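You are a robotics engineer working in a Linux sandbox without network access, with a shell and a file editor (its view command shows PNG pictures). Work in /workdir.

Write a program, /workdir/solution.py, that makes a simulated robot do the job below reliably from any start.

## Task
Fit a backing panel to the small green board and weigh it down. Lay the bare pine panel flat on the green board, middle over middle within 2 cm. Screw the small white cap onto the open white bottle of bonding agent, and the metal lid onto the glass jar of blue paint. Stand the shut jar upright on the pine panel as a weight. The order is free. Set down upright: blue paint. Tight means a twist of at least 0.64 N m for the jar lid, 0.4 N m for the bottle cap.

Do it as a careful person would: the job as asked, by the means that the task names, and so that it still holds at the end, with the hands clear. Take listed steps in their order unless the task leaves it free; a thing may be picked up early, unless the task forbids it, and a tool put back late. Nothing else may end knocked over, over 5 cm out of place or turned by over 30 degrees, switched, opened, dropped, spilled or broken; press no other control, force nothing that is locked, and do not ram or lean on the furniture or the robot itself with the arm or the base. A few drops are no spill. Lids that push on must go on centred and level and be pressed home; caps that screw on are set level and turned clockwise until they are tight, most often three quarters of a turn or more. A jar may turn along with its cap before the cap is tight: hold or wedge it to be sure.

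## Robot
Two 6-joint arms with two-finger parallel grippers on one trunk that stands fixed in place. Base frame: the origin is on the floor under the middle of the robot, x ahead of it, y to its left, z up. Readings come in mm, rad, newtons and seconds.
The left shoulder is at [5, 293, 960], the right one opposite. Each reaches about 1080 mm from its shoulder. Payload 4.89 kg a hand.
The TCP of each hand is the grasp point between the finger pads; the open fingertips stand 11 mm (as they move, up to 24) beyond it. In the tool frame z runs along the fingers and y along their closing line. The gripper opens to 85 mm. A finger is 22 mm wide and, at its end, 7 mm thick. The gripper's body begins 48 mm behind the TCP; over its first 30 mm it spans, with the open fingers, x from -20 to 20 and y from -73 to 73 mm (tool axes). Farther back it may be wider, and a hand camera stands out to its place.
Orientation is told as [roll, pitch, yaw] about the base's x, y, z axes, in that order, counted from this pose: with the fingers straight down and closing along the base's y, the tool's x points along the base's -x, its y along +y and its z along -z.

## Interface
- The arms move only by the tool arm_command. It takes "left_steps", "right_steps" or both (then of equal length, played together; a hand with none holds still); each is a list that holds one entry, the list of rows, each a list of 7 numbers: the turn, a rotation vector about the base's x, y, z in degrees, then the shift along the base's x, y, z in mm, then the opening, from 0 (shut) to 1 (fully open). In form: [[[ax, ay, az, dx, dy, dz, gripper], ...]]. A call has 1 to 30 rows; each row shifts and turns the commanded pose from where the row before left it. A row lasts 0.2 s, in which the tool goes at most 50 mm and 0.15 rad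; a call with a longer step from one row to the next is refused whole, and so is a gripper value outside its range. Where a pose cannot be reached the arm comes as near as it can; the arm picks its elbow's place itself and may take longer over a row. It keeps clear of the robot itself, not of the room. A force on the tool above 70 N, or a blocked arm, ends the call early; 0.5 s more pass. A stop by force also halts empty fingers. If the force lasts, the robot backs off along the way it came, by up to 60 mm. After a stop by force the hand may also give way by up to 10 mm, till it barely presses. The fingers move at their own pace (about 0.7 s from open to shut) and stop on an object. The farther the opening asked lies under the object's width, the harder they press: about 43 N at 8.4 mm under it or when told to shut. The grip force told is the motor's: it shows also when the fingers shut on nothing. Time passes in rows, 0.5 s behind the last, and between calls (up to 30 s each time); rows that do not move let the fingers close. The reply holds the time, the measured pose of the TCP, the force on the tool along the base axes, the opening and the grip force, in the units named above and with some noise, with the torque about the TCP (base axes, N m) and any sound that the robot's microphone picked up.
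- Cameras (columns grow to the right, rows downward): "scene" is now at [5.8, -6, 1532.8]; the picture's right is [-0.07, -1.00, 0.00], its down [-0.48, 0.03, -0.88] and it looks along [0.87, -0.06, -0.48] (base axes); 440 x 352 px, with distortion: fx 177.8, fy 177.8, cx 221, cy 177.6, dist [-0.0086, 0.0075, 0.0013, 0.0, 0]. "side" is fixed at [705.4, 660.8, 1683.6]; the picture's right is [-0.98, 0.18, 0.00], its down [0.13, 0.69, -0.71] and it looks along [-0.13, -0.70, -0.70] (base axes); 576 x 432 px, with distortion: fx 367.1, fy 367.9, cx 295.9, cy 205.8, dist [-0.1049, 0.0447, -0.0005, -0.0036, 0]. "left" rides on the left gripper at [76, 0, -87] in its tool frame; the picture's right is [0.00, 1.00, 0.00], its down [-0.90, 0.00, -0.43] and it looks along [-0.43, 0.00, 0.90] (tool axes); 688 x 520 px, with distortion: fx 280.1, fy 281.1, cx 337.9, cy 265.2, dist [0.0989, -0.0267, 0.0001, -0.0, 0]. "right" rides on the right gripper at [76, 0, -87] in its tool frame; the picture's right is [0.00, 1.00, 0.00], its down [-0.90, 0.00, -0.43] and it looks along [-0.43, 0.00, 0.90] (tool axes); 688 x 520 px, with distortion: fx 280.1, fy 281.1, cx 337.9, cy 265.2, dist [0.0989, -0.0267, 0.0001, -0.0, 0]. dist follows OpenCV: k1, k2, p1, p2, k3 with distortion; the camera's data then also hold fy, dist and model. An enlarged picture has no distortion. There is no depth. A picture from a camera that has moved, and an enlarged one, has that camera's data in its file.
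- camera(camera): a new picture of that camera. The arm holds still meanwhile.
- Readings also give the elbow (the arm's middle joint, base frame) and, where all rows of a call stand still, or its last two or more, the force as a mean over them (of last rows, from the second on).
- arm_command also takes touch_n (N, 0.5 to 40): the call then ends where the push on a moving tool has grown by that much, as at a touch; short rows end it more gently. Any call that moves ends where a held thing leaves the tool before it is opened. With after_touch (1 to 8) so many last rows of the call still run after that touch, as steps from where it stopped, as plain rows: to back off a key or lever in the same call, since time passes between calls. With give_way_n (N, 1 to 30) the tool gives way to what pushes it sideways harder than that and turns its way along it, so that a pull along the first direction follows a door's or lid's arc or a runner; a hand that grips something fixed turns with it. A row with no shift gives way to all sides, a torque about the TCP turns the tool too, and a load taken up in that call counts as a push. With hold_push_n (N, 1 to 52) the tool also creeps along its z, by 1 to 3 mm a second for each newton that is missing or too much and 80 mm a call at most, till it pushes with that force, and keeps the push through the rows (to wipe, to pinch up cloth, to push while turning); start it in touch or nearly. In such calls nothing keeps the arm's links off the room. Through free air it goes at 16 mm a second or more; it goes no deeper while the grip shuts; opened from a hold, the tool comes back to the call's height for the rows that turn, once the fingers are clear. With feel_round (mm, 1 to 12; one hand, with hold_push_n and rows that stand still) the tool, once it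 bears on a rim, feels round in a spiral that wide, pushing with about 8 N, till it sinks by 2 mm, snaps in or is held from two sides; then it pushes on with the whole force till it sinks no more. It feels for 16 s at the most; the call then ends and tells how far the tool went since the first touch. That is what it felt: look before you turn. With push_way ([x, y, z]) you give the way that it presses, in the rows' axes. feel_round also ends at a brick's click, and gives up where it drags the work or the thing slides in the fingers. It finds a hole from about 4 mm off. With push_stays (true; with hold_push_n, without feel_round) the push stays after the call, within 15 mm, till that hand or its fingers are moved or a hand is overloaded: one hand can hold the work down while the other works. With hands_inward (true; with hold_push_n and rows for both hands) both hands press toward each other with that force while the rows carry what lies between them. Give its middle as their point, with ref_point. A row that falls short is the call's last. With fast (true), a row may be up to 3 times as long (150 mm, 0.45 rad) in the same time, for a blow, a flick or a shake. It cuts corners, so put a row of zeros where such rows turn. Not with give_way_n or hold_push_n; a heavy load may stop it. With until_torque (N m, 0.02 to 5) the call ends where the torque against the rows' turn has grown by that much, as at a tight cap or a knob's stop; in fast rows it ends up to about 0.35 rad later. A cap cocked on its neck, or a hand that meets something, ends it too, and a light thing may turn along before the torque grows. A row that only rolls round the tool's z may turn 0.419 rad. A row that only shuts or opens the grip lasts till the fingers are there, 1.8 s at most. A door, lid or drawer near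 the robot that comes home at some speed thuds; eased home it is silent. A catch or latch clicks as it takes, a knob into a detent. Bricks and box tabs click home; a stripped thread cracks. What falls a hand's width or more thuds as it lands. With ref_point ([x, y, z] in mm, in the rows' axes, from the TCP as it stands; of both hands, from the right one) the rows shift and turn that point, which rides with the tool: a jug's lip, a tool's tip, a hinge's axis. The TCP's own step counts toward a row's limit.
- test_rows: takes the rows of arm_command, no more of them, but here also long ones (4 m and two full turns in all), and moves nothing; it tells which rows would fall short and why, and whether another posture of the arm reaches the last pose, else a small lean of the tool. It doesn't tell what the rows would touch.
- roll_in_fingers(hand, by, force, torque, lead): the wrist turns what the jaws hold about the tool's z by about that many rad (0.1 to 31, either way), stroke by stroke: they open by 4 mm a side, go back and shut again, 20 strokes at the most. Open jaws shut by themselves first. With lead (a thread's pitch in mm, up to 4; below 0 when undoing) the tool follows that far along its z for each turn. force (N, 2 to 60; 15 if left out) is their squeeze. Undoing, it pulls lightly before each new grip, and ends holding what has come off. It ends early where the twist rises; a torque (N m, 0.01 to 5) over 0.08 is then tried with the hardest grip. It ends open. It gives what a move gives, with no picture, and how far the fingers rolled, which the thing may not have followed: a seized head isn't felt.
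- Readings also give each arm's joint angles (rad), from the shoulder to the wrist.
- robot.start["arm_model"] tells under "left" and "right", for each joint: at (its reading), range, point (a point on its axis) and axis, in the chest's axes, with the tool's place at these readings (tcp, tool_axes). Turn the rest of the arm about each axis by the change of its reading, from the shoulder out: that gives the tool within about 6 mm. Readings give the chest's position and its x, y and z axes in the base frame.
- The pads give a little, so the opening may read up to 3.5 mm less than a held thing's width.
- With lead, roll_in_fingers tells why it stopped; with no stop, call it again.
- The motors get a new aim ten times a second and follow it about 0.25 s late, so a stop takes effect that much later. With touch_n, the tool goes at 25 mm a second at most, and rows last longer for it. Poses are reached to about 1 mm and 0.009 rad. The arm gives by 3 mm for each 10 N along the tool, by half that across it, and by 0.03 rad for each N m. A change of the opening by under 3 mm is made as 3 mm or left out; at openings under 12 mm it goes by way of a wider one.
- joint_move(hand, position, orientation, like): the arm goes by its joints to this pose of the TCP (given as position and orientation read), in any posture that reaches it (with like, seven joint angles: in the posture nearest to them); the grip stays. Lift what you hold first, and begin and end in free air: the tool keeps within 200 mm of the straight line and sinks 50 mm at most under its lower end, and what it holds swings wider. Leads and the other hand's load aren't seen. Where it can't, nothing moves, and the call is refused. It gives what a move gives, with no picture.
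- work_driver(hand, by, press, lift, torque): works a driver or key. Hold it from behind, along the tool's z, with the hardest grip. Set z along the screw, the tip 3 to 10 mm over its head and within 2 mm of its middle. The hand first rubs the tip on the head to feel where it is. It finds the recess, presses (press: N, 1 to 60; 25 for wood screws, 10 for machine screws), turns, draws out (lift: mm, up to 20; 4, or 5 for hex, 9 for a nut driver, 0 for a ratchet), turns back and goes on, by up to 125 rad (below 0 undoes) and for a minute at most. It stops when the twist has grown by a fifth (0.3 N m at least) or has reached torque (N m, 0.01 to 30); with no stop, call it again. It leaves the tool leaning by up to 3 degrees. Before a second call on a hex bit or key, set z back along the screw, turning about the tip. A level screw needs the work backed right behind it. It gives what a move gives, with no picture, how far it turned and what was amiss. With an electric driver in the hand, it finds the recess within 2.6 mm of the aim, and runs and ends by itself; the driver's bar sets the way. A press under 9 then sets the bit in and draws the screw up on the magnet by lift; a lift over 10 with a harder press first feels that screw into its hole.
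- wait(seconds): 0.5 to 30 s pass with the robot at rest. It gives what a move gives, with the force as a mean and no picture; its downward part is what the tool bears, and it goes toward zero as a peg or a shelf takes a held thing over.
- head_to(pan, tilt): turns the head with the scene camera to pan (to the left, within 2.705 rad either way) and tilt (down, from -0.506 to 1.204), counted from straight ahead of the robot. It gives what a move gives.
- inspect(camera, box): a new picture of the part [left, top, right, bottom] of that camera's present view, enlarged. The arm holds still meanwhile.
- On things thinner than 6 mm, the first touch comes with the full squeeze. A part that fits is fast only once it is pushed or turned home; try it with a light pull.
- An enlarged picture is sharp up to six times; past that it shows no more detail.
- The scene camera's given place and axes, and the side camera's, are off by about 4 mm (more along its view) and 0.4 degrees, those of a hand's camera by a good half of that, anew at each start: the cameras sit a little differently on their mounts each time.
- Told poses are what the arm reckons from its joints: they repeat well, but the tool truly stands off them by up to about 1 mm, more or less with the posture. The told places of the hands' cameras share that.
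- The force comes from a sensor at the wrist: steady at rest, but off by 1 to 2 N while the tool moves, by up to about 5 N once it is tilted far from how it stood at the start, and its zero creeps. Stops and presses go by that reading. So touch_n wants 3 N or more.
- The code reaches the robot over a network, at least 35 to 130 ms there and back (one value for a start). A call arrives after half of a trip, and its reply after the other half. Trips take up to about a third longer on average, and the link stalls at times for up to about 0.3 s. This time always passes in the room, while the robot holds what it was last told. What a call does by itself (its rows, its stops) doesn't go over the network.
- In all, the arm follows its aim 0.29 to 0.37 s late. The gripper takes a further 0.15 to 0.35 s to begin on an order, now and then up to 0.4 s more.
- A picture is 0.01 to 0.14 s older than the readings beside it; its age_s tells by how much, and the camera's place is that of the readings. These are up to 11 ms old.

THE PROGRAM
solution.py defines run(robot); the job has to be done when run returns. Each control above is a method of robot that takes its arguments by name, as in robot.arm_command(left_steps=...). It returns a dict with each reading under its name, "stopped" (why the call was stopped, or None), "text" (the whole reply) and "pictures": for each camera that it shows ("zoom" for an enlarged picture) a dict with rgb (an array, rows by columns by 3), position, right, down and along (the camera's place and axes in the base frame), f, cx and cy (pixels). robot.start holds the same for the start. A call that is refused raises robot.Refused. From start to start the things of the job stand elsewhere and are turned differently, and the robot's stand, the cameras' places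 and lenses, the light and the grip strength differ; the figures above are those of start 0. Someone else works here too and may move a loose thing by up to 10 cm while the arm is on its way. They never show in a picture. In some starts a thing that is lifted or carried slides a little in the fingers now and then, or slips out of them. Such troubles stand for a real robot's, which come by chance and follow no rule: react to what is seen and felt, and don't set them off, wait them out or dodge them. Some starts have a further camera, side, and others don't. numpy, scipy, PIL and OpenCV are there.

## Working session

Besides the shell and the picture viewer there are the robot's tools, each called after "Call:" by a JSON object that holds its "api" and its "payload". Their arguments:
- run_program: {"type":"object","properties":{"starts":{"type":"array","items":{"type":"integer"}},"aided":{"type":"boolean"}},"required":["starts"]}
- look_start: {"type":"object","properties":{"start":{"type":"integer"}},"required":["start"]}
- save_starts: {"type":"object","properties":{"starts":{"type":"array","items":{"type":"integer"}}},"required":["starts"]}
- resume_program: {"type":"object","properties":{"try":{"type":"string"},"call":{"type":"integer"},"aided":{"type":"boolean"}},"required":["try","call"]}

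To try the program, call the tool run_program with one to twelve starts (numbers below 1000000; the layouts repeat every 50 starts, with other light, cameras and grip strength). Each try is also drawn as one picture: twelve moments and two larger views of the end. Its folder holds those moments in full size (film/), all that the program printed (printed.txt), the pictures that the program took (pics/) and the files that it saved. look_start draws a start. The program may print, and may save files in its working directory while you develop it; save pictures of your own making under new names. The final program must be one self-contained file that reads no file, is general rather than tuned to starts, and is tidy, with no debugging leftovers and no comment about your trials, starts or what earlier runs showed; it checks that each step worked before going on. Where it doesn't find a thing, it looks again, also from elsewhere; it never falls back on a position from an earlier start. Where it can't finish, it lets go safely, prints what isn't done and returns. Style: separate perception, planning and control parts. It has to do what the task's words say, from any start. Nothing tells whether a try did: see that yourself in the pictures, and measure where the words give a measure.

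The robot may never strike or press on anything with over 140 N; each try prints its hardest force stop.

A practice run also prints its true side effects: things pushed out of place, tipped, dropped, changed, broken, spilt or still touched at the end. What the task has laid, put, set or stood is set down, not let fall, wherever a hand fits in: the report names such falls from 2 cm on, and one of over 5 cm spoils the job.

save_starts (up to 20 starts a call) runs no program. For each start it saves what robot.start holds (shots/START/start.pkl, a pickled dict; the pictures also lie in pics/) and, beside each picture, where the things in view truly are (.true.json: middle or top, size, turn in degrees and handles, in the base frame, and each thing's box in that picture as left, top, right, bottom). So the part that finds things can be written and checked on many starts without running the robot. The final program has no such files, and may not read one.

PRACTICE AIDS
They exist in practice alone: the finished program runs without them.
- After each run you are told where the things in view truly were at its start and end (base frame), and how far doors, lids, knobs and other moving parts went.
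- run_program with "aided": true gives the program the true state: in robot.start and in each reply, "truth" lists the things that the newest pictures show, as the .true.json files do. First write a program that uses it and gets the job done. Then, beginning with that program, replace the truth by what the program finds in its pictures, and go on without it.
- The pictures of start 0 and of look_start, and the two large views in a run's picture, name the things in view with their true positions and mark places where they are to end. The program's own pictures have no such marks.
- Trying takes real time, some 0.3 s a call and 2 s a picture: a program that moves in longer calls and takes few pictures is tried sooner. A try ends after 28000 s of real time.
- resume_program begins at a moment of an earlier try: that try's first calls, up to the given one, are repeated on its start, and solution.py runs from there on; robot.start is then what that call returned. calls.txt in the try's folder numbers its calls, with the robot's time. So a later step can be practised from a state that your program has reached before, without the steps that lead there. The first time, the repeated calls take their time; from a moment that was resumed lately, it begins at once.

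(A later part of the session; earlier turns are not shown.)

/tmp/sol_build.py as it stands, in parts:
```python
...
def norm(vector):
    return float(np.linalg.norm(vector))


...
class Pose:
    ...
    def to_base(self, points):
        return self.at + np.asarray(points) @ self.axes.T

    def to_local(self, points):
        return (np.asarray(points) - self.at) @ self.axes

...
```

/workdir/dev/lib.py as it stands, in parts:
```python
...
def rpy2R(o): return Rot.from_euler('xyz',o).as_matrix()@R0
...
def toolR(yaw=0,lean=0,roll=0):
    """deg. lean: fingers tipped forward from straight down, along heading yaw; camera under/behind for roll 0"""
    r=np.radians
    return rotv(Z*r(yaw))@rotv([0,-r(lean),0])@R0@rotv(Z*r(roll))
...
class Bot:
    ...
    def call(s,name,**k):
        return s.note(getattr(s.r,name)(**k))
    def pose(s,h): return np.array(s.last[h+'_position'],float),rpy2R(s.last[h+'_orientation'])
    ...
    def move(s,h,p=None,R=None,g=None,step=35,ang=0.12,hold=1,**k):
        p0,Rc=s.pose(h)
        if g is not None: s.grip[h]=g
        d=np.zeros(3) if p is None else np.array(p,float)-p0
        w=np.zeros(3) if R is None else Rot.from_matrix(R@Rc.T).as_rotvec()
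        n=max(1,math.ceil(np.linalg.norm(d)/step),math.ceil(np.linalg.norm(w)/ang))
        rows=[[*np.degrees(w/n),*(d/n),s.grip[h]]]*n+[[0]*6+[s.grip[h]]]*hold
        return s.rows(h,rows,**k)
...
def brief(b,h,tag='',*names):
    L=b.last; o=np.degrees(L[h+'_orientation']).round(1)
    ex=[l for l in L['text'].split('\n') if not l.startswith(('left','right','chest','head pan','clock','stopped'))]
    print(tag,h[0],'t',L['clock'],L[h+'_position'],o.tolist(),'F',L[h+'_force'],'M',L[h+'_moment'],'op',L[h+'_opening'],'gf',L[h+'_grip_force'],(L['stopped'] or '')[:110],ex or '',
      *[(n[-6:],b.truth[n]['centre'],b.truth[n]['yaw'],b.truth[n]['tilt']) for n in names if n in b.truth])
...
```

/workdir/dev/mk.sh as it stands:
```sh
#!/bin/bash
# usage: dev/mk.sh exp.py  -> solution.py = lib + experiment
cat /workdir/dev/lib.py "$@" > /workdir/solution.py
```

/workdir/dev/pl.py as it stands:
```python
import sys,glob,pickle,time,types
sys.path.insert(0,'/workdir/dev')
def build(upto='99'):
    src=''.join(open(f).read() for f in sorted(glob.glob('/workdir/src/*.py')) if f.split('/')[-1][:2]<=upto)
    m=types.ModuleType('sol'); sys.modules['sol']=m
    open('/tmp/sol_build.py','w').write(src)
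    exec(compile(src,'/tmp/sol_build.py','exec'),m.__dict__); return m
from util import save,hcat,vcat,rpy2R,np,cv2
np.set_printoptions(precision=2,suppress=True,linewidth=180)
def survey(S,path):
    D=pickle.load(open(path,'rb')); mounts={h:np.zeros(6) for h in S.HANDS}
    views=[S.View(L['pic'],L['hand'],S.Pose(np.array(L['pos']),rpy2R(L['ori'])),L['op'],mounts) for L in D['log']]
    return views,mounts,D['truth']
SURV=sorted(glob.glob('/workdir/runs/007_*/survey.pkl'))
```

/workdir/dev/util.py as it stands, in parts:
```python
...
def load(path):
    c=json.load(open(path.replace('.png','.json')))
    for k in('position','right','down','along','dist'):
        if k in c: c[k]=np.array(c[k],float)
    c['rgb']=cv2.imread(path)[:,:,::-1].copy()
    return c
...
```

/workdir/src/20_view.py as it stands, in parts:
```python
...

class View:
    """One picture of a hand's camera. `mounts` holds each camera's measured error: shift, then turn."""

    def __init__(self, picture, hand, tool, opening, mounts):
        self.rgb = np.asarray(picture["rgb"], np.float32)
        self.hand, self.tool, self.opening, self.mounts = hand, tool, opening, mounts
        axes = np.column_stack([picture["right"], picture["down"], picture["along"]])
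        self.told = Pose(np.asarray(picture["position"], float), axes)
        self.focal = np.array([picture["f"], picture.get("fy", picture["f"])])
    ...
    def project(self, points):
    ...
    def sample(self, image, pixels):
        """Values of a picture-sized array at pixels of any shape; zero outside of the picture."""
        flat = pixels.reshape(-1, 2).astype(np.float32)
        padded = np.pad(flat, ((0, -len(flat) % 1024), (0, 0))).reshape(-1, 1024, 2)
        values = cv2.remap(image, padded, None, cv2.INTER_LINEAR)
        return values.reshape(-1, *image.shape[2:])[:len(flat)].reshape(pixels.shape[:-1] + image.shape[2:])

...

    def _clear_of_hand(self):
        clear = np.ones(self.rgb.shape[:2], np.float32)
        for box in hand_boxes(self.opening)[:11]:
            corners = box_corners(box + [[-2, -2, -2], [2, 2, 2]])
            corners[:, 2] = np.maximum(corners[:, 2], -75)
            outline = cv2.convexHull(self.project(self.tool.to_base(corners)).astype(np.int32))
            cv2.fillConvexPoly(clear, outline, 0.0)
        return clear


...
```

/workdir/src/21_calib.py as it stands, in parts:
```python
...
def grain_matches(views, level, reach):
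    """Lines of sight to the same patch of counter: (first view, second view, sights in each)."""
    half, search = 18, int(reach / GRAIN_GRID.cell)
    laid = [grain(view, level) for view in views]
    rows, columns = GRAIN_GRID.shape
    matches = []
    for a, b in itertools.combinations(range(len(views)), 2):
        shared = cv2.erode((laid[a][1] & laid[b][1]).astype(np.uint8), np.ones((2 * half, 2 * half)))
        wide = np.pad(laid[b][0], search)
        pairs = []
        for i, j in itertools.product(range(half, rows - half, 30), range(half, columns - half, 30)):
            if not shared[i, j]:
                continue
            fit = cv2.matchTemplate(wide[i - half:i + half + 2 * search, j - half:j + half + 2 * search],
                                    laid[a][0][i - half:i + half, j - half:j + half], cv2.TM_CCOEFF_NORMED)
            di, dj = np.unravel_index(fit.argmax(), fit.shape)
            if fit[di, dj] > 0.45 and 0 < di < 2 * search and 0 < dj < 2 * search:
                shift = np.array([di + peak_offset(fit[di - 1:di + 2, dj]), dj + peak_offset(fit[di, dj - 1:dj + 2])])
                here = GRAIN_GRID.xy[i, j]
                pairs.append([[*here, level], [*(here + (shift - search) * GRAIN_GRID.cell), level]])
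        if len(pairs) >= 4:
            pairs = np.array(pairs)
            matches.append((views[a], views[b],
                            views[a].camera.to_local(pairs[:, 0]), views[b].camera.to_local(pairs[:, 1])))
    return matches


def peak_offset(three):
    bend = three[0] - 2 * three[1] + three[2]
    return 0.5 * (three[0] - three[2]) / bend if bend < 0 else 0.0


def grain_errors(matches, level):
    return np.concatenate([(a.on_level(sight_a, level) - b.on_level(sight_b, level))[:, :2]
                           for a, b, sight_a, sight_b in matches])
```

View /workdir/view/a.png

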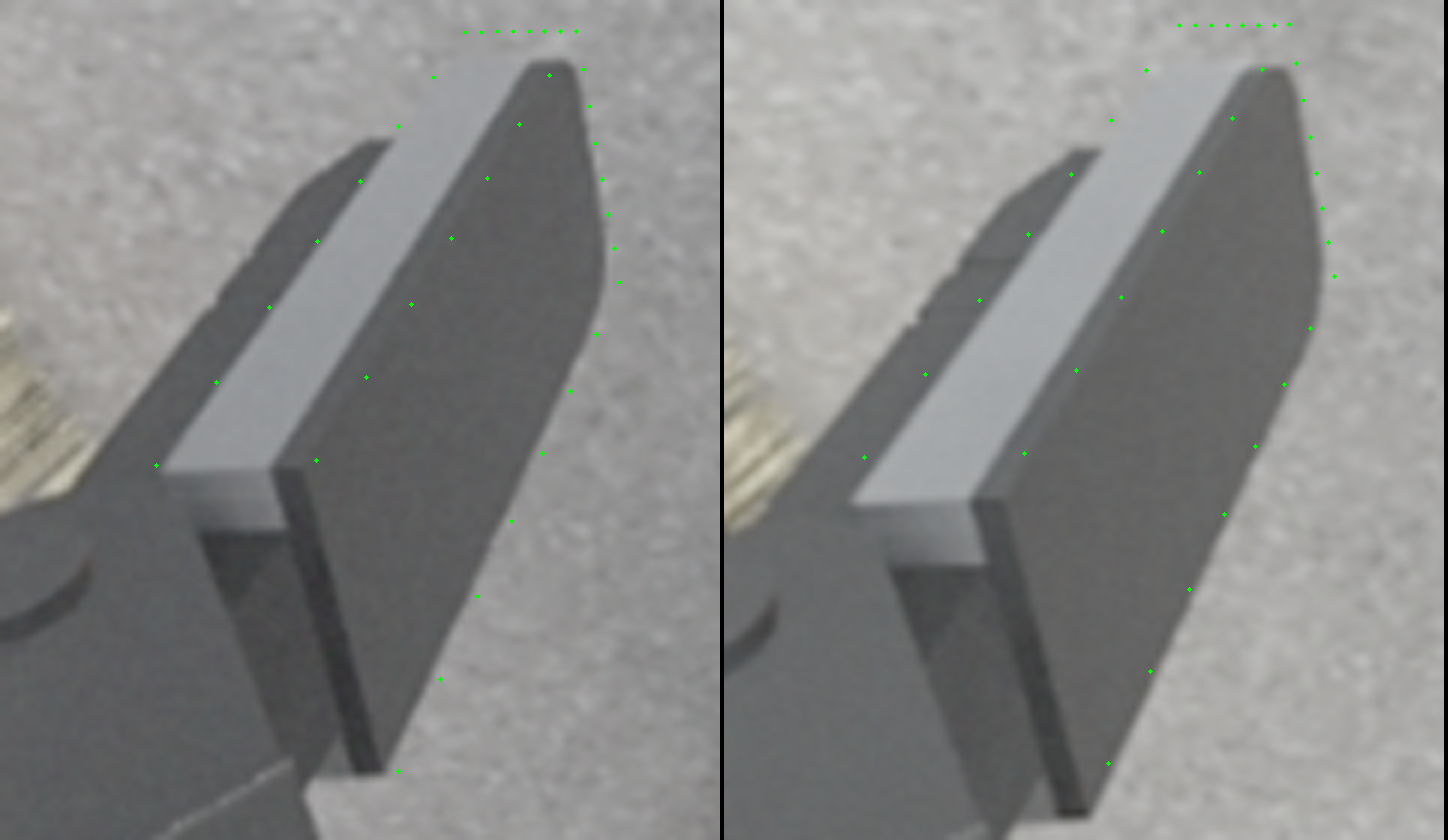

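```bash
cd /workdir; python - <<'E'
import re
s=open('src/20_view.py').read()
s=s.replace('''    def _clear_of_hand(self):''','''    def across(self, points, tangents):
        """Pixels of points on edges, and the unit directions across these edges in the picture."""
        pixels = self.project(points)
        along = self.project(points + 0.5 * tangents) - pixels
        along /= np.linalg.norm(along, axis=-1, keepdims=True) + 1e-9
        return pixels, np.stack([-along[..., 1], along[..., 0]], -1)

    def nearest_edges(self, points, tangents, reach):
        """For points on a model's edges: the strongest edge within reach (pixels), its normal and contrast."""
        pixels, normals = self.across(points, tangents)
        steps = np.arange(-reach - 1, reach + 1.01, 0.5)
        lines = pixels[:, None] + normals[:, None] * steps[:, None]
        sideways = normals[:, None, ::-1] * [1, -1]
        profile = sum(self.sample(self.rgb, lines + k * sideways) for k in (-1, 0, 1)) / 3
        slope = np.linalg.norm(profile[:, 2:] - profile[:, :-2], axis=2)
        best = 1 + (slope * (1 - 0.5 * (steps[1:-1] / (reach + 1)) ** 2))[:, 1:-1].argmax(1)
        before, peak, after = (slope[np.arange(len(best)), best + k] for k in (-1, 0, 1))
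        offset = steps[1 + best] + 0.5 * peak_offset(before, peak, after)
        contrast = peak / (profile.mean((1, 2)) + 10) * (peak >= np.maximum(before, after))
        return pixels + normals * offset[:, None], normals, contrast

    def _clear_of_hand(self):''')
s=s.replace('''class View:''','''def peak_offset(before, peak, after):
    """Where a parabola through three evenly spaced values peaks, in steps from the middle one."""
    return np.clip(0.5 * (after - before) / np.maximum(2 * peak - before - after, 1e-9), -1, 1)


class View:''')
open('src/20_view.py','w').write(s)
s=open('src/21_calib.py').read()
s=s.replace('''def peak_offset(three):
    bend = three[0] - 2 * three[1] + three[2]
    return 0.5 * (three[0] - three[2]) / bend if bend < 0 else 0.0


''','')
s=s.replace("peak_offset(fit[di - 1:di + 2, dj])","peak_offset(*fit[di - 1:di + 2, dj])").replace("peak_offset(fit[di, dj - 1:dj + 2])","peak_offset(*fit[di, dj - 1:dj + 2])")
open('src/21_calib.py','w').write(s)
E
cat > dev/c3.py <<'E'
from pl import *
S=build()
from scipy import optimize
def pad_edges(v,tip=11.,xw=11.,dy=0.):
    P=[];Tn=[]
    for s in(1,-1):
        y=s*(v.opening/2+dy)
        for x in np.linspace(-8,7,8): P.append((x,y,tip)); Tn.append((1,0,0))
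        for z in np.linspace(-22,7,12): P.append((-xw,y,z)); Tn.append((0,0,1))
    return v.tool.to_base(P),np.array(Tn,float)@v.tool.axes.T
rows=[]
for f in SURV:
    views,mounts,T=survey(S,f); t=time.time()
    M=S.grain_matches(views,910,12)
    p=np.zeros(16)
    for reach in (12,5,2.5):
        marks=[v.nearest_edges(*pad_edges(v,11+p[13],11+p[14],p[15]),reach) for v in views]
        def res(p):
            mounts['left']=np.r_[p[:3],p[3:6]/500]; mounts['right']=np.r_[p[6:9],p[9:12]/500]
            e=[((v.project(pad_edges(v,11+p[13],11+p[14],p[15])[0])-m[0])*m[1]).sum(1)*(m[2]>.15)/.3 for v,m in zip(views,marks)]
            return np.r_[S.grain_errors(M,910+p[12]).ravel()/1.5,np.concatenate(e),p[:12]/2,p[13:]*float(sys.argv[1]),p[12]*float(sys.argv[2])]
        r=optimize.least_squares(res,p,loss='soft_l1'); p=r.x; R=res(p)
    e=np.linalg.norm(S.grain_errors(M,910+p[12]),axis=1)
    print(f[-21:-11],len(e),np.percentile(e,[50,90]),np.percentile(abs(R[2*len(e):-16])*.3,[50,90]),p,round(time.time()-t,1)); rows.append(p)
print(np.mean(rows,0),np.std(rows,0),sep='\n')
E
python dev/c3.py 100 0;  python dev/c3.py 0.2 100
```

```text
007_start0 688 [0.99 2.18] [0.25 0.9 ] [ 1.88  1.65  5.87  0.03 -0.99  2.06  0.35 -0.45 -0.7   1.54  0.83 -1.38  0.46 -0.    0.    0.  ] 1.0
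07_start51 671 [0.55 1.24] [0.34 1.46] [ 0.67 -0.64 -3.54  0.42 -0.17 -0.3  -0.82 -0.1   4.12  1.18  1.2   0.01 -0.5  -0.   -0.    0.01] 1.0
07_start52 741 [0.59 1.36] [0.19 0.83] [ 0.96 -1.06 -0.4  -2.34 -0.64 -0.1  -0.19  0.49  1.3  -2.22  0.16 -2.57 -0.63 -0.   -0.    0.  ] 0.9
07_start54 807 [0.56 1.06] [0.21 0.91] [-0.58 -0.06  2.02  2.71  2.45 -1.55 -0.9  -3.49 -0.39 -0.85  0.    2.72  0.23  0.   -0.   -0.  ] 0.8
07_start55 759 [0.5  1.13] [0.21 0.72] [ 1.16  1.45 -2.04  2.55  0.11  0.07  0.49 -0.13  1.54  0.07  0.28  0.94 -0.82 -0.   -0.    0.01] 0.9
07_start57 684 [0.61 1.19] [0.23 0.81] [-0.91  2.65 -1.3  -0.55  2.21 -0.97  1.36  0.45 -1.87  0.68  0.28 -2.59  0.33  0.    0.   -0.  ] 0.9
07_start61 845 [0.42 0.87] [0.19 0.98] [ 1.2   0.89 -4.64 -0.36 -0.7   1.36  0.2   0.3  -3.04 -1.64  1.24 -0.37  0.12 -0.    0.    0.  ] 0.9
07_start62 774 [0.6  1.43] [0.2  0.66] [-0.09 -1.14  2.62 -1.32 -0.    1.13 -2.55 -1.49  4.27 -2.66  0.14  0.26  0.56  0.    0.   -0.  ] 1.0
07_start63 768 [0.44 0.92] [0.17 1.29] [ 0.08  1.67 -1.99 -1.9   0.33  0.44 -2.22 -1.31 -1.26  0.26  0.5  -1.02  0.16  0.    0.   -0.  ] 1.0
07_start64 688 [0.59 1.26] [0.2  1.25] [ 1.15 -0.13  0.28 -2.3  -0.16 -1.46  0.95 -0.02  4.32  0.98  1.55 -1.02 -1.05 -0.   -0.    0.01] 0.9
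07_start67 777 [0.67 1.63] [0.32 1.05] [-0.62  0.09 -1.48 -1.2  -0.55  0.25 -0.44 -1.04  3.92 -0.72 -0.1  -0.21 -0.3  -0.   -0.    0.01] 0.9
07_start68 808 [0.35 0.9 ] [0.35 0.85] [ 1.25  2.08 -1.38  0.77 -1.57  3.27  2.88 -1.43  3.54 -0.25  1.81 -2.65 -0.31 -0.   -0.    0.  ] 1.1
[ 0.51  0.62 -0.5  -0.29  0.03  0.35 -0.07 -0.68  1.31 -0.3   0.66 -0.66 -0.15 -0.   -0.    0.  ]
[0.87 1.22 2.75 1.62 1.14 1.37 1.43 1.1  2.58 1.3  0.62 1.52 0.51 0.   0.   0.  ]
007_start0 688 [0.96 2.28] [0.21 0.85] [ 2.04  1.75  6.35  0.35 -1.14  2.03  0.36 -0.63 -0.63  1.57  0.7  -1.46  0.    6.68  5.79  2.87] 1.1
07_start51 671 [0.53 1.27] [0.17 1.02] [ 0.97 -0.86 -4.57 -0.   -0.09 -0.41 -1.44  0.55  4.    1.46  1.83  0.03  0.   25.36 21.84 10.97] 1.2
07_start52 741 [0.42 1.16] [0.   0.25] [ 0.97 -0.84 -1.75 -2.43 -0.42 -0.11 -0.07  0.54  1.14 -2.48  0.11 -2.42  0.   11.99 11.96  5.97] 1.1
07_start54 807 [0.58 1.02] [0.17 1.01] [-0.61 -0.19  2.22  2.71  2.45 -1.55 -0.92 -3.88 -0.17 -1.09  0.01  2.71 -0.    4.63  3.77  1.9 ] 1.1
07_start55 759 [0.46 1.05] [0.09 0.61] [ 1.46  1.65 -3.07  2.3   0.01  0.04  0.66 -0.05  0.74 -0.29  0.11  1.08  0.   20.6  18.58  9.28] 1.1
07_start57 684 [0.59 1.17] [0.   0.65] [-0.97  2.79 -0.94 -0.23  2.18 -0.88  1.49  0.46 -1.4   0.92  0.21 -2.58 -0.    8.66  7.92  3.87] 1.2
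07_start61 845 [0.38 0.85] [0.   0.17] [ 1.28  0.59 -4.9  -0.57 -0.6   1.46  0.31  0.77 -2.76 -1.13  1.25 -0.39  0.    1.2   1.07  0.77] 1.3
07_start62 774 [0.53 1.24] [0.   0.56] [-0.04 -1.03  2.87 -0.96 -0.04  1.37 -2.58 -1.6   5.1  -2.43  0.23  0.3  -0.    4.14  3.66  1.72] 1.0
07_start63 768 [0.44 1.14] [0.05 0.69] [ 0.36  2.12 -1.42 -1.39 -0.09  0.41 -2.52 -1.75 -1.15 -0.08  0.61 -0.91 -0.   33.64 28.53 13.78] 1.3
07_start64 688 [0.53 0.98] [0.   0.48] [ 1.36 -0.43 -0.86 -3.1  -0.11 -1.68  1.16  0.24  3.    0.58  1.36 -1.01  0.   29.34 24.86 12.56] 1.3
07_start67 777 [0.52 1.1 ] [0.02 0.87] [-0.4   0.31 -2.79 -1.04 -0.45  0.09 -0.15 -1.25  3.79 -1.09 -0.29 -0.22  0.   26.83 23.45 12.16] 1.1
07_start68 808 [0.34 0.84] [0.23 0.87] [ 1.48  2.28 -1.87  0.78 -1.7   3.36  3.44 -1.43  3.26 -0.38  1.37 -2.56  0.   15.06 13.61  6.82] 1.1
[ 0.66  0.68 -0.9  -0.3   0.    0.34 -0.02 -0.67  1.24 -0.37  0.63 -0.62  0.   15.68 13.75  6.89]
[ 0.92  1.32  3.11  1.64  1.14  1.42  1.63  1.32  2.43  1.29  0.65  1.51  0.   10.65  9.07  4.52]
```

```bash
cd /workdir; cat > dev/c4.py <<'E'
from pl import *
S=build()
from scipy import optimize
def pad_edges(v,tip=11.,xw=11.,dy=0.):
    P=[];Tn=[]
    for s in(1,-1):
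        y=s*(v.opening/2+dy)
        for x in np.linspace(-8,7,8): P.append((x,y,tip)); Tn.append((1,0,0))
        for z in np.linspace(-22,7,12): P.append((-xw,y,z)); Tn.append((0,0,1))
    return v.tool.to_base(P),np.array(Tn,float)@v.tool.axes.T
rows=[];E=[]
mode=sys.argv[1]
for f in SURV:
    views,mounts,T=survey(S,f); t=time.time()
    M=S.grain_matches(views,910,12)
    # pixel form so that intrinsics can change
    F0=[(v.focal.copy(),v.told) for v in views]
    p=np.zeros(13+(2 if mode=='f' else 18 if mode=='p' else 0))
    for reach in (12,5,2.5):
        marks=[v.nearest_edges(*pad_edges(v),reach) for v in views]
        def res(p):
            mounts['left']=np.r_[p[:3],p[3:6]/500]; mounts['right']=np.r_[p[6:9],p[9:12]/500]
            k={h:1+(p[13+i]/200 if mode=='f' else 0) for i,h in enumerate(S.HANDS)}
            for v,(f0,_) in zip(views,F0): v.focal=f0*k[v.hand]
            e=[((v.project(pad_edges(v)[0])-m[0])*m[1]).sum(1)*(m[2]>.15)/.3 for v,m in zip(views,marks)]
            if mode=='p':
                for i,(v,(_,t0)) in enumerate(zip(views,F0)): v.told=t0+p[13+3*i:16+3*i]
            g=S.grain_errors([(a,b,sa*[1,1,k[a.hand]],sb*[1,1,k[b.hand]]) for a,b,sa,sb in M],910+p[12]).ravel()
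            for v,(_,t0) in zip(views,F0): v.told=t0
            return np.r_[g/1.5,np.concatenate(e),p[:12]/2,p[13:]/(.5 if mode=='p' else 1)]
        r=optimize.least_squares(res,p,loss='soft_l1'); p=r.x; R=res(p)
    n=sum(len(m[2]) for m in M); e=np.linalg.norm(R[:2*n].reshape(-1,2)*1.5,axis=1); fe=R[2*n:2*n+240].reshape(6,40)*.3; E+=list(fe)
    print(f[-21:-11],len(e),np.percentile(e,[50,90]),np.percentile(abs(fe),[50,90]),p[[2,8,12]],p[13:],round(time.time()-t,1)); rows.append(p)
print(np.median(E,0).reshape(2,20)); print(np.std(E,0).reshape(2,20))
print(np.mean(rows,0),np.std(rows,0),sep='\n')
E
python dev/c4.py f; python dev/c4.py p
```

```text
007_start0 688 [0.97 2.19] [0.25 0.89] [ 5.82 -0.59  0.52] [ 0.09 -0.14] 0.8
07_start51 671 [0.48 1.11] [0.36 1.63] [-3.11  4.26 -0.08] [-0.54 -0.3 ] 0.7
07_start52 741 [0.4  1.08] [0.22 0.9 ] [ 0.18  1.02 -0.44] [-0.8   0.25] 0.8
07_start54 807 [0.42 0.91] [0.22 0.88] [ 2.24 -1.07 -0.02] [-0.27  0.76] 0.8
07_start55 759 [0.46 1.05] [0.22 0.81] [-1.64  1.75 -0.39] [-0.5  -0.31] 0.8
07_start57 684 [0.57 1.15] [0.23 0.83] [-1.47 -2.2  -0.13] [0.27 0.47] 0.8
07_start61 845 [0.4  0.85] [0.21 0.97] [-4.42 -3.13  0.12] [-0.27  0.12] 0.8
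07_start62 774 [0.5  1.28] [0.16 0.59] [ 2.52  3.71 -0.01] [0.16 0.77] 0.8
07_start63 768 [0.41 0.86] [0.15 1.24] [-2.09 -1.61 -0.2 ] [0.17 0.47] 0.8
07_start64 688 [0.53 1.09] [0.16 1.23] [ 0.79  4.76 -0.27] [-0.72 -0.67] 0.8
07_start67 777 [0.56 1.22] [0.32 1.07] [-0.61  3.76  0.22] [-1.08  0.01] 0.8
07_start68 808 [0.35 0.83] [0.34 0.82] [-1.06  3.67 -0.13] [-0.33 -0.14] 0.8
[[-0.08  0.    0.    0.04  0.01  0.02  0.   -0.11  0.03  0.    0.   -0.02 -0.    0.   -0.   -0.01 -0.   -0.01 -0.01 -0.04]
 [ 0.19 -0.08 -0.02  0.   -0.03 -0.08 -0.03  0.14 -0.06 -0.   -0.06  0.   -0.03 -0.01 -0.03  0.    0.02  0.    0.02  0.1 ]]
[[0.59 0.6  0.63 0.72 0.56 0.57 0.56 0.61 0.59 0.61 0.63 0.63 0.65 0.63 0.64 0.63 0.62 0.53 0.57 0.52]
 [0.58 0.55 0.53 0.46 0.53 0.53 0.51 0.53 0.68 0.6  0.62 0.6  0.57 0.5  0.61 0.51 0.55 0.53 0.52 0.48]]
[ 0.45  0.59 -0.24 -0.31  0.24  0.33 -0.1  -0.66  1.19 -0.33  0.75 -0.64 -0.07 -0.32  0.11]
[0.87 1.22 2.66 1.62 1.12 1.38 1.46 1.08 2.71 1.25 0.51 1.52 0.25 0.41 0.43]
007_start0 688 [0.27 0.82] [0.25 0.88] [ 5.88 -0.64  0.45] [-0.7  -0.32 -0.52 -0.19  0.1   0.28  0.43 -0.67  0.43 -0.15 -0.08 -0.09  0.33  0.4  -0.38  0.14  0.47  0.19] 1.2
07_start51 671 [0.26 0.96] [0.31 1.22] [-3.39  4.24 -0.18] [-0.27 -0.2  -0.02 -0.27  0.46  0.14 -0.37 -0.03 -0.25  0.12  0.56  0.23  0.44 -0.25 -0.24  0.42 -0.32  0.11] 1.2
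07_start52 741 [0.29 0.86] [0.19 0.89] [-0.25  1.18 -0.58] [-0.66 -0.06  0.66  0.13  0.29 -0.15 -0.7  -0.32  0.15  0.44  0.68 -0.11  0.9  -0.13 -0.   -0.09 -0.22 -0.36] 1.2
07_start54 807 [0.2  0.53] [0.21 0.85] [ 2.08 -0.6   0.16] [-0.41 -0.03  0.18  0.56  0.42 -0.28 -0.36  0.11  0.59  0.79  0.04 -0.31  0.16 -0.06  0.16 -0.46 -0.58 -0.22] 1.2
07_start55 759 [0.25 0.69] [0.19 0.84] [-1.83  1.62 -0.54] [-0.78 -0.18 -0.36 -0.01  0.09  0.57 -0.7  -0.21 -0.44  0.48  0.48  0.04  0.11 -0.06 -0.16  0.59 -0.02  0.49] 1.0
07_start57 684 [0.25 0.75] [0.24 0.8 ] [-1.38 -1.92  0.18] [-0.05  0.22  0.09  0.01  0.2  -0.22  0.14  0.11 -0.31  0.61  0.08 -0.04 -0.24 -0.29  0.33 -0.33 -0.45  0.14] 1.1
07_start61 845 [0.21 0.59] [0.2  0.97] [-4.55 -3.06 -0.03] [-0.44 -0.08  0.2   0.05 -0.06  0.13 -0.18 -0.4   0.23  0.26  0.16 -0.31  0.55  0.05 -0.43 -0.16  0.28  0.07] 1.2
07_start62 774 [0.26 0.81] [0.21 0.64] [2.62 4.14 0.26] [-0.57 -0.29 -0.25  0.4  -0.05  0.37  0.16  0.33  0.13  0.59  0.3  -0.06 -0.16 -0.02 -0.19 -0.41 -0.24  0.03] 1.2
07_start63 768 [0.22 0.69] [0.17 1.23] [-1.99 -1.44  0.06] [-0.13 -0.25  0.18  0.12 -0.04  0.05  0.17 -0.05  0.05  0.2   0.09 -0.18  0.07  0.21 -0.2  -0.63  0.02  0.09] 1.1
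07_start64 688 [0.23 0.67] [0.15 1.12] [ 0.38  4.42 -0.61] [-0.12  0.02  0.46 -0.27  0.32 -0.08  0.03 -0.56 -0.09 -0.56  0.26 -0.12  1.39 -0.15 -0.05  0.26 -0.   -0.01] 1.2
07_start67 777 [0.25 0.72] [0.3  1.09] [-1.15  3.85 -0.12] [-0.09  0.02  0.4   0.08  0.07 -0.71 -0.09 -0.24  0.25 -0.07  0.24 -0.4   1.98 -0.08  0.44 -0.41  0.   -0.15] 1.1
07_start68 808 [0.22 0.72] [0.35 0.87] [-1.26  3.56 -0.22] [-0.17  0.01 -0.03 -0.1   0.15  0.15 -0.09 -0.35 -0.15  0.05  0.02  0.22  0.78 -0.04 -0.19 -0.13  0.16  0.01] 1.1
[[-0.1   0.03  0.02  0.    0.03  0.    0.01 -0.13  0.    0.    0.    0.    0.   -0.    0.    0.01  0.01  0.    0.   -0.  ]
 [ 0.2  -0.05  0.    0.01 -0.07 -0.08 -0.01  0.12 -0.05 -0.05 -0.03  0.   -0.03  0.    0.    0.01  0.    0.    0.    0.13]]
[[0.52 0.57 0.62 0.65 0.58 0.56 0.59 0.61 0.68 0.55 0.57 0.51 0.64 0.64 0.64 0.64 0.62 0.53 0.57 0.53]
 [0.57 0.51 0.44 0.5  0.48 0.55 0.51 0.49 0.68 0.63 0.53 0.58 0.55 0.53 0.59 0.52 0.54 0.53 0.46 0.53]]
[ 0.49  0.52 -0.4  -0.7   0.1   0.34  0.04 -0.68  1.28 -0.39  0.25 -0.52 -0.1  -0.37 -0.09  0.08  0.04  0.16  0.02 -0.13 -0.19  0.05  0.23  0.24 -0.09  0.53 -0.03 -0.07 -0.1
 -0.07  0.03]
[0.8  1.24 2.71 1.63 1.11 1.36 1.46 1.07 2.62 1.17 0.7  1.4  0.33 0.25 0.15 0.33 0.24 0.17 0.32 0.34 0.28 0.29 0.37 0.22 0.19 0.63 0.18 0.26 0.37 0.29 0.21]
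```

```bash
cd /workdir; cat > dev/c5.py <<'E'
from pl import *
S=build()
exec(open('dev/c4.py').read().split('rows=[]')[0].split('import optimize')[1])
np.set_printoptions(precision=3)
for f in SURV[:4]:
    views,mounts,T=survey(S,f)
    for v in views[0::2]+views[1::2]:
        m=v.nearest_edges(*pad_edges(v),12); o=((m[0]-v.project(pad_edges(v)[0]))*m[1]).sum(1)
        print(v.hand,v.tool.to_local(v.told.at),v.tool.axes.T@v.told.axes[:,2],v.tool.axes.T@v.told.axes[:,0],[round(float(np.median(o[a:b])),2) for a,b in((0,8),(8,20),(20,28),(28,40))])
D=pickle.load(open(SURV[0],'rb')); print({k:v for k,v in D['log'][0]['pic'].items() if k!='rgb'})
E
python dev/c5.py
```

```text
left [ 75.595  -0.07  -87.423] [-0.43  -0.     0.903] [0.001 1.    0.001] [1.34, 1.45, -8.87, -8.41]
left [ 75.883   0.271 -87.071] [-0.43  -0.002  0.903] [-0.001  1.     0.001] [-0.12, 1.97, -8.1, -8.41]
left [ 75.581   0.03  -87.152] [-0.431 -0.002  0.902] [-0.002  1.     0.001] [0.77, 0.64, -9.12, -8.87]
right [ 75.122  -0.143 -87.902] [-0.43  -0.003  0.903] [-0.001  1.     0.003] [-2.11, -3.32, -1.52, -0.42]
right [ 75.223  -0.34  -87.922] [-0.43  -0.     0.903] [0.    1.    0.001] [-1.73, -2.93, -1.36, -0.42]
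right [ 76.263  -0.306 -88.401] [-0.429  0.001  0.903] [-0.     1.    -0.002] [-0.76, -1.27, -1.0, -1.36]
left [ 75.419   0.324 -87.575] [-0.43   0.001  0.903] [ 0.001  1.    -0.001] [-3.22, -3.66, 1.72, 1.52]
left [ 75.305   0.214 -87.311] [-0.43  -0.     0.903] [0. 1. 0.] [-6.27, -4.33, 1.4, 1.11]
left [ 75.991   0.04  -87.1  ] [-0.431 -0.     0.902] [-0.  1.  0.] [-4.71, -4.12, 0.89, -0.15]
right [ 75.685  -0.227 -88.191] [-0.432  0.     0.902] [-0.  1. -0.] [5.51, 3.28, -2.76, -0.5]
right [ 75.746  -0.803 -88.276] [-0.431  0.002  0.902] [ 0.     1.    -0.002] [4.76, 2.44, -3.52, -1.56]
right [ 76.106   0.505 -88.38 ] [-0.431  0.     0.902] [ 0.  1. -0.] [7.52, 5.78, -1.02, 0.95]
left [ 75.566   0.038 -87.315] [-0.431 -0.     0.903] [0.001 1.    0.001] [-2.06, -2.64, -1.81, -0.95]
left [ 75.23   -0.185 -87.379] [-0.429  0.002  0.903] [ 0.002  1.    -0.001] [-2.09, -2.89, -1.65, -0.82]
left [ 75.682   0.089 -87.38 ] [-0.43  -0.001  0.903] [-0.     1.     0.001] [-2.37, -2.68, -1.92, -1.4]
right [ 75.137   0.594 -88.12 ] [-0.43   0.     0.903] [ 0.  1. -0.] [1.5, 1.58, 0.32, -0.82]
right [ 75.528   0.123 -87.976] [-0.429  0.001  0.903] [ 0.001  1.    -0.001] [0.49, 1.26, -0.25, -2.11]
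right [ 75.113   0.084 -88.226] [-0.429 -0.     0.903] [-0.001  1.    -0.   ] [0.27, 0.08, -1.09, -2.27]
left [ 75.318  -0.056 -87.234] [-0.431  0.001  0.902] [ 0.001  1.    -0.   ] [1.89, -0.34, -2.55, -0.83]
left [ 75.545   0.123 -87.368] [-0.43  -0.001  0.903] [0.001 1.    0.001] [1.98, 0.07, -2.6, -1.02]
left [ 75.731  -0.009 -87.572] [-0.431  0.001  0.903] [ 0.001  1.    -0.   ] [2.37, 0.37, -2.8, -1.11]
right [ 75.646   0.373 -87.652] [-0.431  0.     0.902] [0.001 1.    0.   ] [3.21, -0.67, 1.62, 6.6]
right [ 75.375  -0.066 -87.731] [-0.429  0.002  0.903] [ 0.001  1.    -0.001] [2.74, -1.74, 1.09, 6.01]
right [ 75.138   0.691 -87.9  ] [-0.43  -0.     0.903] [0.001 1.    0.   ] [4.05, -0.42, 2.11, 7.72]
{'position': array([ 501. ,  340.9, 1288.8]), 'right': array([ 0.004,  1.   , -0.003]), 'down': array([ 0.726, -0.001,  0.688]), 'along': array([ 0.688, -0.005, -0.726]), 'f': 280.1, 'cx': 337.9, 'cy': 265.2, 'fy': 281.1, 'dist': array([ 0.099, -0.027,  0.   , -0.   ,  0.   ]), 'model': 'radial', 'age_s': 0.11}
```

```bash
cd /workdir; cat > dev/e7.py <<'E'
def run(robot):
    b=Bot(robot)
    print(list(robot.start))
    def loc(rep):
        c=rep['pictures']['left']; p,R=b.pose('left'); return np.round((c['position']-p)@R,2),c['position'],c['age_s']
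    print(loc(robot.start))
    for p,yaw,lean,hold in [([600,340,1230],0,18,2),([620,135,1230],0,16,0),([720,230,1150],-80,0,2),([650,100,1050],60,0,1)]:
        b.move('left',p,toolR(yaw,lean),step=45,hold=hold); brief(b,'left','moved')
        for k in range(3):
            r=b.call('camera',camera='left'); 
            if k==0: print(list(r))
            print('   ',r.get('clock'),r.get('left_position'),r.get('left_orientation'),loc(r))
        for k in range(3):
            r=b.call('wait',seconds=.5); brief(b,'left','wait')
        r=b.call('camera',camera='left');print('   ',r.get('clock'),r.get('left_position'),r.get('left_orientation'),loc(r))
    r=b.call('inspect',camera='left',box=[200,200,400,350]); print(list(r),{k:v for k,v in r['pictures']['zoom'].items() if k!='rgb'})
    r=b.call('test_rows',left_steps=[[[0,0,0,500,0,0,1]]]); print(r)
E
dev/mk.sh dev/e7.py
```

```text
(no output)
```

Call:
{"api": "run_program", "payload": {"starts": [0]}}

```text
start 0: the program ran to its end; ended at 27 s after 34 calls; force stops 0; side effects: none; picture: runs/008_start0/film.png
truly, at the start (base frame, mm): pine sample board middle [670.0, -250.0, 994.0], turned 180.0 degrees; green sample board middle [666.0, 279.0, 919.0], turned -21.0 degrees; spare bonding agent bottle middle [761.0, -49.0, 976.0], turned -41.0 degrees; blue paint jar middle [862.0, 124.0, 961.0], turned 179.0 degrees
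truly, at the end (base frame, mm): pine sample board middle [670.0, -250.0, 994.0], turned 180.0 degrees; green sample board middle [666.0, 279.0, 919.0], turned -21.0 degrees; spare bonding agent bottle middle [761.0, -49.0, 976.0], turned -41.0 degrees; blue paint jar middle [862.0, 124.0, 961.0], turned 179.0 degrees; jar lid middle [630.0, 150.0, 917.0], turned 180.0 degrees; bottle cap middle [650.0, -50.0, 918.0], turned 180.0 degrees; grey mixing cup middle [858.0, 270.0, 948.0], turned 180.0 degrees; sponge middle [658.0, 420.0, 926.0]; top right counter drawer middle [786.0, 290.0, 779.0], slid to 0.0 (shut 0.0, open 475.0); wax polish tin middle [670.0, -250.0, 945.0], turned 180.0 degrees; funnel middle [1048.0, 230.0, 972.0], turned 180.0 degrees; hand brush middle [1058.0, -31.0, 949.0], turned -88.0 degrees
truly, parts that move: cleaner spray bottle trigger turns from 0 (shut) to 20 (open) degrees: -0 at the start, -0 to -0 on the way, -0 at the end; top right counter drawer slides from 0 (shut) to 475 (open) mm: 0 at the start, 0 to 0 on the way, 0 at the end
0.15, -87.14]), array([ 522.5,  135.4, 1292.4]), 0.132)
moved l t 14.9 [721.0, 229.9, 1149.6] [0.0, 0.3, -79.7] F [-0.7, 0.0, 0.0] M [0.02, -0.11, 0.01] op 85.2 gf 0.0  
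['stopped', 'text', 'taken', 'pictures']
    None None None (array([ 75.97,  -0.09, -87.42]), array([ 707.4,  304.2, 1237.4]), 0.112)
    None None None (array([ 75.89,  -0.21, -87.52]), array([ 707.3,  304.1, 1237.5]), 0.115)
    None None None (array([ 75.89,  -0.21, -87.52]), array([ 707.3,  304.1, 1237.5]), 0.118)
wait l t 16.2 [720.9, 229.8, 1149.6] [0.0, 0.3, -79.7] F [-0.9, 0.0, -0.1] M [0.02, -0.13, 0.01] op 85.2 gf 0.1  
wait l t 17.2 [720.9, 229.7, 1149.6] [0.0, 0.3, -79.7] F [-0.7, 0.0, 0.0] M [0.01, -0.11, 0.01] op 85.2 gf 0.0  
wait l t 18.3 [720.9, 229.8, 1149.6] [0.0, 0.3, -79.7] F [-0.8, -0.1, 0.1] M [0.02, -0.13, 0.02] op 85.2 gf 0.1  
    None None None (array([ 7.607e+01, -8.000e-02, -8.752e+01]), array([ 707.3,  304.2, 1237.5]), 0.135)
moved l t 23.5 [648.6, 99.8, 1050.9] [0.3, -0.3, 59.7] F [-0.9, 0.9, 0.4] M [-0.11, -0.12, -0.02] op 85.2 gf 0.0  
['stopped', 'text', 'taken', 'pictures']
    None None None (array([ 75.76,  -0.19, -87.18]), array([ 610.7,   33.7, 1137.7]), 0.133)
    None None None (array([ 75.76,  -0.19, -87.28]), array([ 610.7,   33.7, 1137.8]), 0.113)
    None None None (array([ 75.76,  -0.19, -87.28]), array([ 610.7,   33.7, 1137.8]), 0.116)
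wait l t 24.8 [648.6, 99.9, 1051.0] [0.3, -0.3, 59.6] F [-0.9, 0.7, 0.6] M [-0.08, -0.11, -0.02] op 85.2 gf 0.0  
wait l t 25.8 [648.6, 99.9, 1051.0] [0.3, -0.3, 59.6] F [-1.0, 0.7, 0.4] M [-0.08, -0.13, -0.02] op 85.2 gf 0.1  
wait l t 26.9 [648.6, 99.9, 1051.0] [0.3, -0.3, 59.6] F [-1.0, 0.5, 0.5] M [-0.05, -0.12, -0.02] op 85.2 gf 0.1  
    None None None (array([ 75.76,  -0.34, -87.28]), array([ 610.7,   33.8, 1137.9]), 0.124)
['stopped', 'text', '3.48 times; it has an f, cx and cy of its own', 'pictures'] {'position': array([ 610.7,   33.7, 1137.9]), 'right': array([-0.8622,  0.5065,  0.0056]), 'down': array([0.4586, 0.7758, 0.4334]), 'along': array([ 0.2152,  0.3763, -0.9012]), 'f': 976.0, 'cx': 471.5, 'cy': 224.6, 'age_s': 0.127}
{'stopped': None, 'text': 'left hand would fall short: row 1 (row 1: joint 3 at its end (1 is at the shoulder); short by 293.0 mm and 0.0 rad; no clear posture reaches the last pose from here)', 'left hand would fall short': 'row 1 (row 1: joint 3 at its end (1 is at the shoulder); short by 293.0 mm and 0.0 rad; no clear posture reaches the last pose from here)', 'pictures': {}}
```

```bash
cd /workdir; cat runs/008*/printed.txt | cut -c1-700
```

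```text
['stopped', 'text', 'clock', 'left_position', 'left_orientation', 'left_force', 'left_moment', 'left_opening', 'left_grip_force', 'left_joint angles', 'left_elbow', 'right_position', 'right_orientation', 'right_force', 'right_moment', 'right_opening', 'right_grip_force', 'right_joint angles', 'right_elbow', 'chest position', 'chest axes', 'head pan, tilt', 'pictures', 'arm_model']
(array([ 75.5,   0.1, -87.3]), array([ 284.2,  143.3, 1397.1]), 0.118)
moved l t 2.7 [600.0, 340.2, 1229.5] [0.1, -17.7, -0.2] F [-0.4, -1.5, -0.7] M [0.21, -0.06, 0.08] op 85.2 gf 0.1  
['stopped', 'text', 'taken', 'pictures']
    None None None (array([ 75.69,   0.28, -87.46]), array([ 501.3,  340.7, 1289.8]), 0.133)
    None None None (array([ 75.78,   0.18, -87.49]), array([ 501.2,  340.6, 1289.8]), 0.103)
    None None None (array([ 7.575e+01,  8.000e-02, -8.759e+01]), array([ 501.2,  340.5, 1289.9]), 0.106)
wait l t 4.0 [600.0, 340.1, 1229.6] [0.1, -17.8, -0.2] F [-0.6, -1.6, -0.7] M [0.22, -0.09, 0.09] op 85.2 gf 0.1  
wait l t 5.1 [600.0, 340.1, 1229.6] [0.1, -17.8, -0.2] F [-0.6, -1.4, -0.6] M [0.19, -0.08, 0.08] op 85.2 gf 0.2  
wait l t 6.1 [600.0, 340.1, 1229.6] [0.1, -17.8, -0.2] F [-0.6, -1.4, -0.5] M [0.2, -0.07, 0.08] op 85.2 gf 0.1  
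    None None None (array([ 75.51,   0.38, -87.61]), array([ 501.3,  340.6, 1289.9]), 0.124)
moved l t 7.9 [619.5, 135.1, 1230.1] [0.0, -16.3, 0.1] F [-0.5, -1.2, 0.4] M [0.19, -0.03, 0.07] op 85.2 gf 0.0  
['stopped', 'text', 'taken', 'pictures']
    None None None (array([ 7.552e+01, -1.000e-02, -8.746e+01]), array([ 522.5,  134.9, 1292.9]), 0.108)
    None None None (array([ 75.45,   0.19, -87.34]), array([ 522.6,  135.1, 1292.8]), 0.111)
    None None None (array([ 75.52,   0.49, -87.46]), array([ 522.5,  135.4, 1292.9]), 0.115)
wait l t 9.2 [619.7, 135.1, 1229.9] [-0.2, -16.3, 0.1] F [-0.4, -1.4, 0.4] M [0.21, -0.03, 0.07] op 85.2 gf 0.1  
wait l t 10.3 [619.7, 135.1, 1229.9] [-0.2, -16.3, 0.1] F [-0.8, -1.6, 0.6] M [0.23, -0.07, 0.07] op 85.2 gf 0.1  
wait l t 11.3 [619.7, 135.1, 1230.0] [-0.2, -16.3, 0.1] F [-0.6, -1.4, 0.3] M [0.21, -0.07, 0.07] op 85.2 gf 0.0  
    None None None (array([ 75.82,   0.15, -87.14]), array([ 522.5,  135.4, 1292.4]), 0.132)
moved l t 14.9 [721.0, 229.9, 1149.6] [0.0, 0.3, -79.7] F [-0.7, 0.0, 0.0] M [0.02, -0.11, 0.01] op 85.2 gf 0.0  
['stopped', 'text', 'taken', 'pictures']
    None None None (array([ 75.97,  -0.09, -87.42]), array([ 707.4,  304.2, 1237.4]), 0.112)
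    None None None (array([ 75.89,  -0.21, -87.52]), array([ 707.3,  304.1, 1237.5]), 0.115)
    None None None (array([ 75.89,  -0.21, -87.52]), array([ 707.3,  304.1, 1237.5]), 0.118)
wait l t 16.2 [720.9, 229.8, 1149.6] [0.0, 0.3, -79.7] F [-0.9, 0.0, -0.1] M [0.02, -0.13, 0.01] op 85.2 gf 0.1  
wait l t 17.2 [720.9, 229.7, 1149.6] [0.0, 0.3, -79.7] F [-0.7, 0.0, 0.0] M [0.01, -0.11, 0.01] op 85.2 gf 0.0  
wait l t 18.3 [720.9, 229.8, 1149.6] [0.0, 0.3, -79.7] F [-0.8, -0.1, 0.1] M [0.02, -0.13, 0.02] op 85.2 gf 0.1  
    None None None (array([ 7.607e+01, -8.000e-02, -8.752e+01]), array([ 707.3,  304.2, 1237.5]), 0.135)
moved l t 23.5 [648.6, 99.8, 1050.9] [0.3, -0.3, 59.7] F [-0.9, 0.9, 0.4] M [-0.11, -0.12, -0.02] op 85.2 gf 0.0  
['stopped', 'text', 'taken', 'pictures']
    None None None (array([ 75.76,  -0.19, -87.18]), array([ 610.7,   33.7, 1137.7]), 0.133)
    None None None (array([ 75.76,  -0.19, -87.28]), array([ 610.7,   33.7, 1137.8]), 0.113)
    None None None (array([ 75.76,  -0.19, -87.28]), array([ 610.7,   33.7, 1137.8]), 0.116)
wait l t 24.8 [648.6, 99.9, 1051.0] [0.3, -0.3, 59.6] F [-0.9, 0.7, 0.6] M [-0.08, -0.11, -0.02] op 85.2 gf 0.0  
wait l t 25.8 [648.6, 99.9, 1051.0] [0.3, -0.3, 59.6] F [-1.0, 0.7, 0.4] M [-0.08, -0.13, -0.02] op 85.2 gf 0.1  
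wait l t 26.9 [648.6, 99.9, 1051.0] [0.3, -0.3, 59.6] F [-1.0, 0.5, 0.5] M [-0.05, -0.12, -0.02] op 85.2 gf 0.1  
    None None None (array([ 75.76,  -0.34, -87.28]), array([ 610.7,   33.8, 1137.9]), 0.124)
['stopped', 'text', '3.48 times; it has an f, cx and cy of its own', 'pictures'] {'position': array([ 610.7,   33.7, 1137.9]), 'right': array([-0.8622,  0.5065,  0.0056]), 'down': array([0.4586, 0.7758, 0.4334]), 'along': array([ 0.2152,  0.3763, -0.9012]), 'f': 976.0, 'cx': 471.5, 'cy': 224.6, 'age_s': 0.127}
{'stopped': None, 'text': 'left hand would fall short: row 1 (row 1: joint 3 at its end (1 is at the shoulder); short by 293.0 mm and 0.0 rad; no clear posture reaches the last pose from here)', 'left hand would fall short': 'row 1 (row 1: joint 3 at its end (1 is at the shoulder); short by 293.0 mm and 0.0 rad; no clear posture reaches the last pose from here)', 'pictures': {}}
```

```bash
cd /workdir; python - <<'E'
import sys; sys.path.insert(0,'dev')
from pl import *
np.set_printoptions(precision=4)
for s in range(0,20,3):
    st=pickle.load(open(f'shots/{s}/start.pkl','rb'))
    for h in('left','right'):
        c=st['pictures'][h]; R=rpy2R(st[h+'_orientation']); print(s,h,(c['position']-st[h+'_position'])@R,c['along']@R,c['right']@R,c['f'],c['fy'],c['cx'],c['cy'],c['dist'],c['rgb'].shape)
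E
```

```text
0 left [ 75.5   0.1 -87.3] [-0.4295 -0.0022  0.903 ] [-0.0008  1.      0.002 ] 280.1 281.1 337.9 265.2 [ 0.0989 -0.0267  0.0001 -0.      0.    ] (520, 688, 3)
0 right [ 75.3236  -0.4    -88.2508] [-0.4292 -0.0011  0.9033] [-0.0012  1.      0.0006] 280.1 281.1 337.9 265.2 [ 0.0989 -0.0267  0.0001 -0.      0.    ] (520, 688, 3)
3 left [ 75.4253  -0.1488 -87.651 ] [-0.4287 -0.0006  0.9034] [-0.0016  1.     -0.0001] 280.1 281.1 337.9 265.2 [ 0.0989 -0.0267  0.0001 -0.      0.    ] (520, 688, 3)
3 right [ 75.676   -0.2241 -87.9494] [-0.4301  0.0005  0.9028] [-0.0003  1.     -0.0006] 280.1 281.1 337.9 265.2 [ 0.0989 -0.0267  0.0001 -0.      0.    ] (520, 688, 3)
6 left [ 75.9378  -0.1751 -87.528 ] [-0.4304 -0.0008  0.9027] [-0.0014  1.      0.0003] 280.1 281.1 337.9 265.2 [ 0.0989 -0.0267  0.0001 -0.      0.    ] (520, 688, 3)
6 right [ 75.4225  -0.0089 -88.4522] [-0.4297  0.0004  0.903 ] [-0.0003  1.     -0.0006] 280.1 281.1 337.9 265.2 [ 0.0989 -0.0267  0.0001 -0.      0.    ] (520, 688, 3)
9 left [ 75.5  -0.1 -87.5] [-0.4301  0.0001  0.9027] [-0.0006  1.     -0.0004] 280.1 281.1 337.9 265.2 [ 0.0989 -0.0267  0.0001 -0.      0.    ] (520, 688, 3)
9 right [ 75.5   0.5 -88.3] [-0.4306  0.0004  0.9025] [-0.0002  1.     -0.0004] 280.1 281.1 337.9 265.2 [ 0.0989 -0.0267  0.0001 -0.      0.    ] (520, 688, 3)
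12 left [ 75.8251  -0.052  -87.5518] [-0.4307  0.0015  0.9026] [ 0.002   1.     -0.0007] 280.1 281.1 337.9 265.2 [ 0.0989 -0.0267  0.0001 -0.      0.    ] (520, 688, 3)
12 right [ 75.5773   0.1158 -88.3491] [-0.4302  0.0007  0.9027] [-0.0001  1.     -0.0009] 280.1 281.1 337.9 265.2 [ 0.0989 -0.0267  0.0001 -0.      0.    ] (520, 688, 3)
15 left [ 75.8002   0.0484 -87.4   ] [-0.4304  0.0012  0.9026] [ 0.0002  1.     -0.0012] 280.1 281.1 337.9 265.2 [ 0.0989 -0.0267  0.0001 -0.      0.    ] (520, 688, 3)
15 right [ 75.5253  -0.8249 -88.1498] [-0.4292  0.0021  0.9033] [-0.0009  1.     -0.0028] 280.1 281.1 337.9 265.2 [ 0.0989 -0.0267  0.0001 -0.      0.    ] (520, 688, 3)
18 left [ 75.775   -0.3    -87.4486] [-0.4298 -0.0004  0.9029] [0.0009 1.     0.0008] 280.1 281.1 337.9 265.2 [ 0.0989 -0.0267  0.0001 -0.      0.    ] (520, 688, 3)
18 right [ 76.2      0.1752 -87.5998] [-0.4294 -0.0008  0.9031] [0.0009 1.     0.0014] 280.1 281.1 337.9 265.2 [ 0.0989 -0.0267  0.0001 -0.      0.    ] (520, 688, 3)
```

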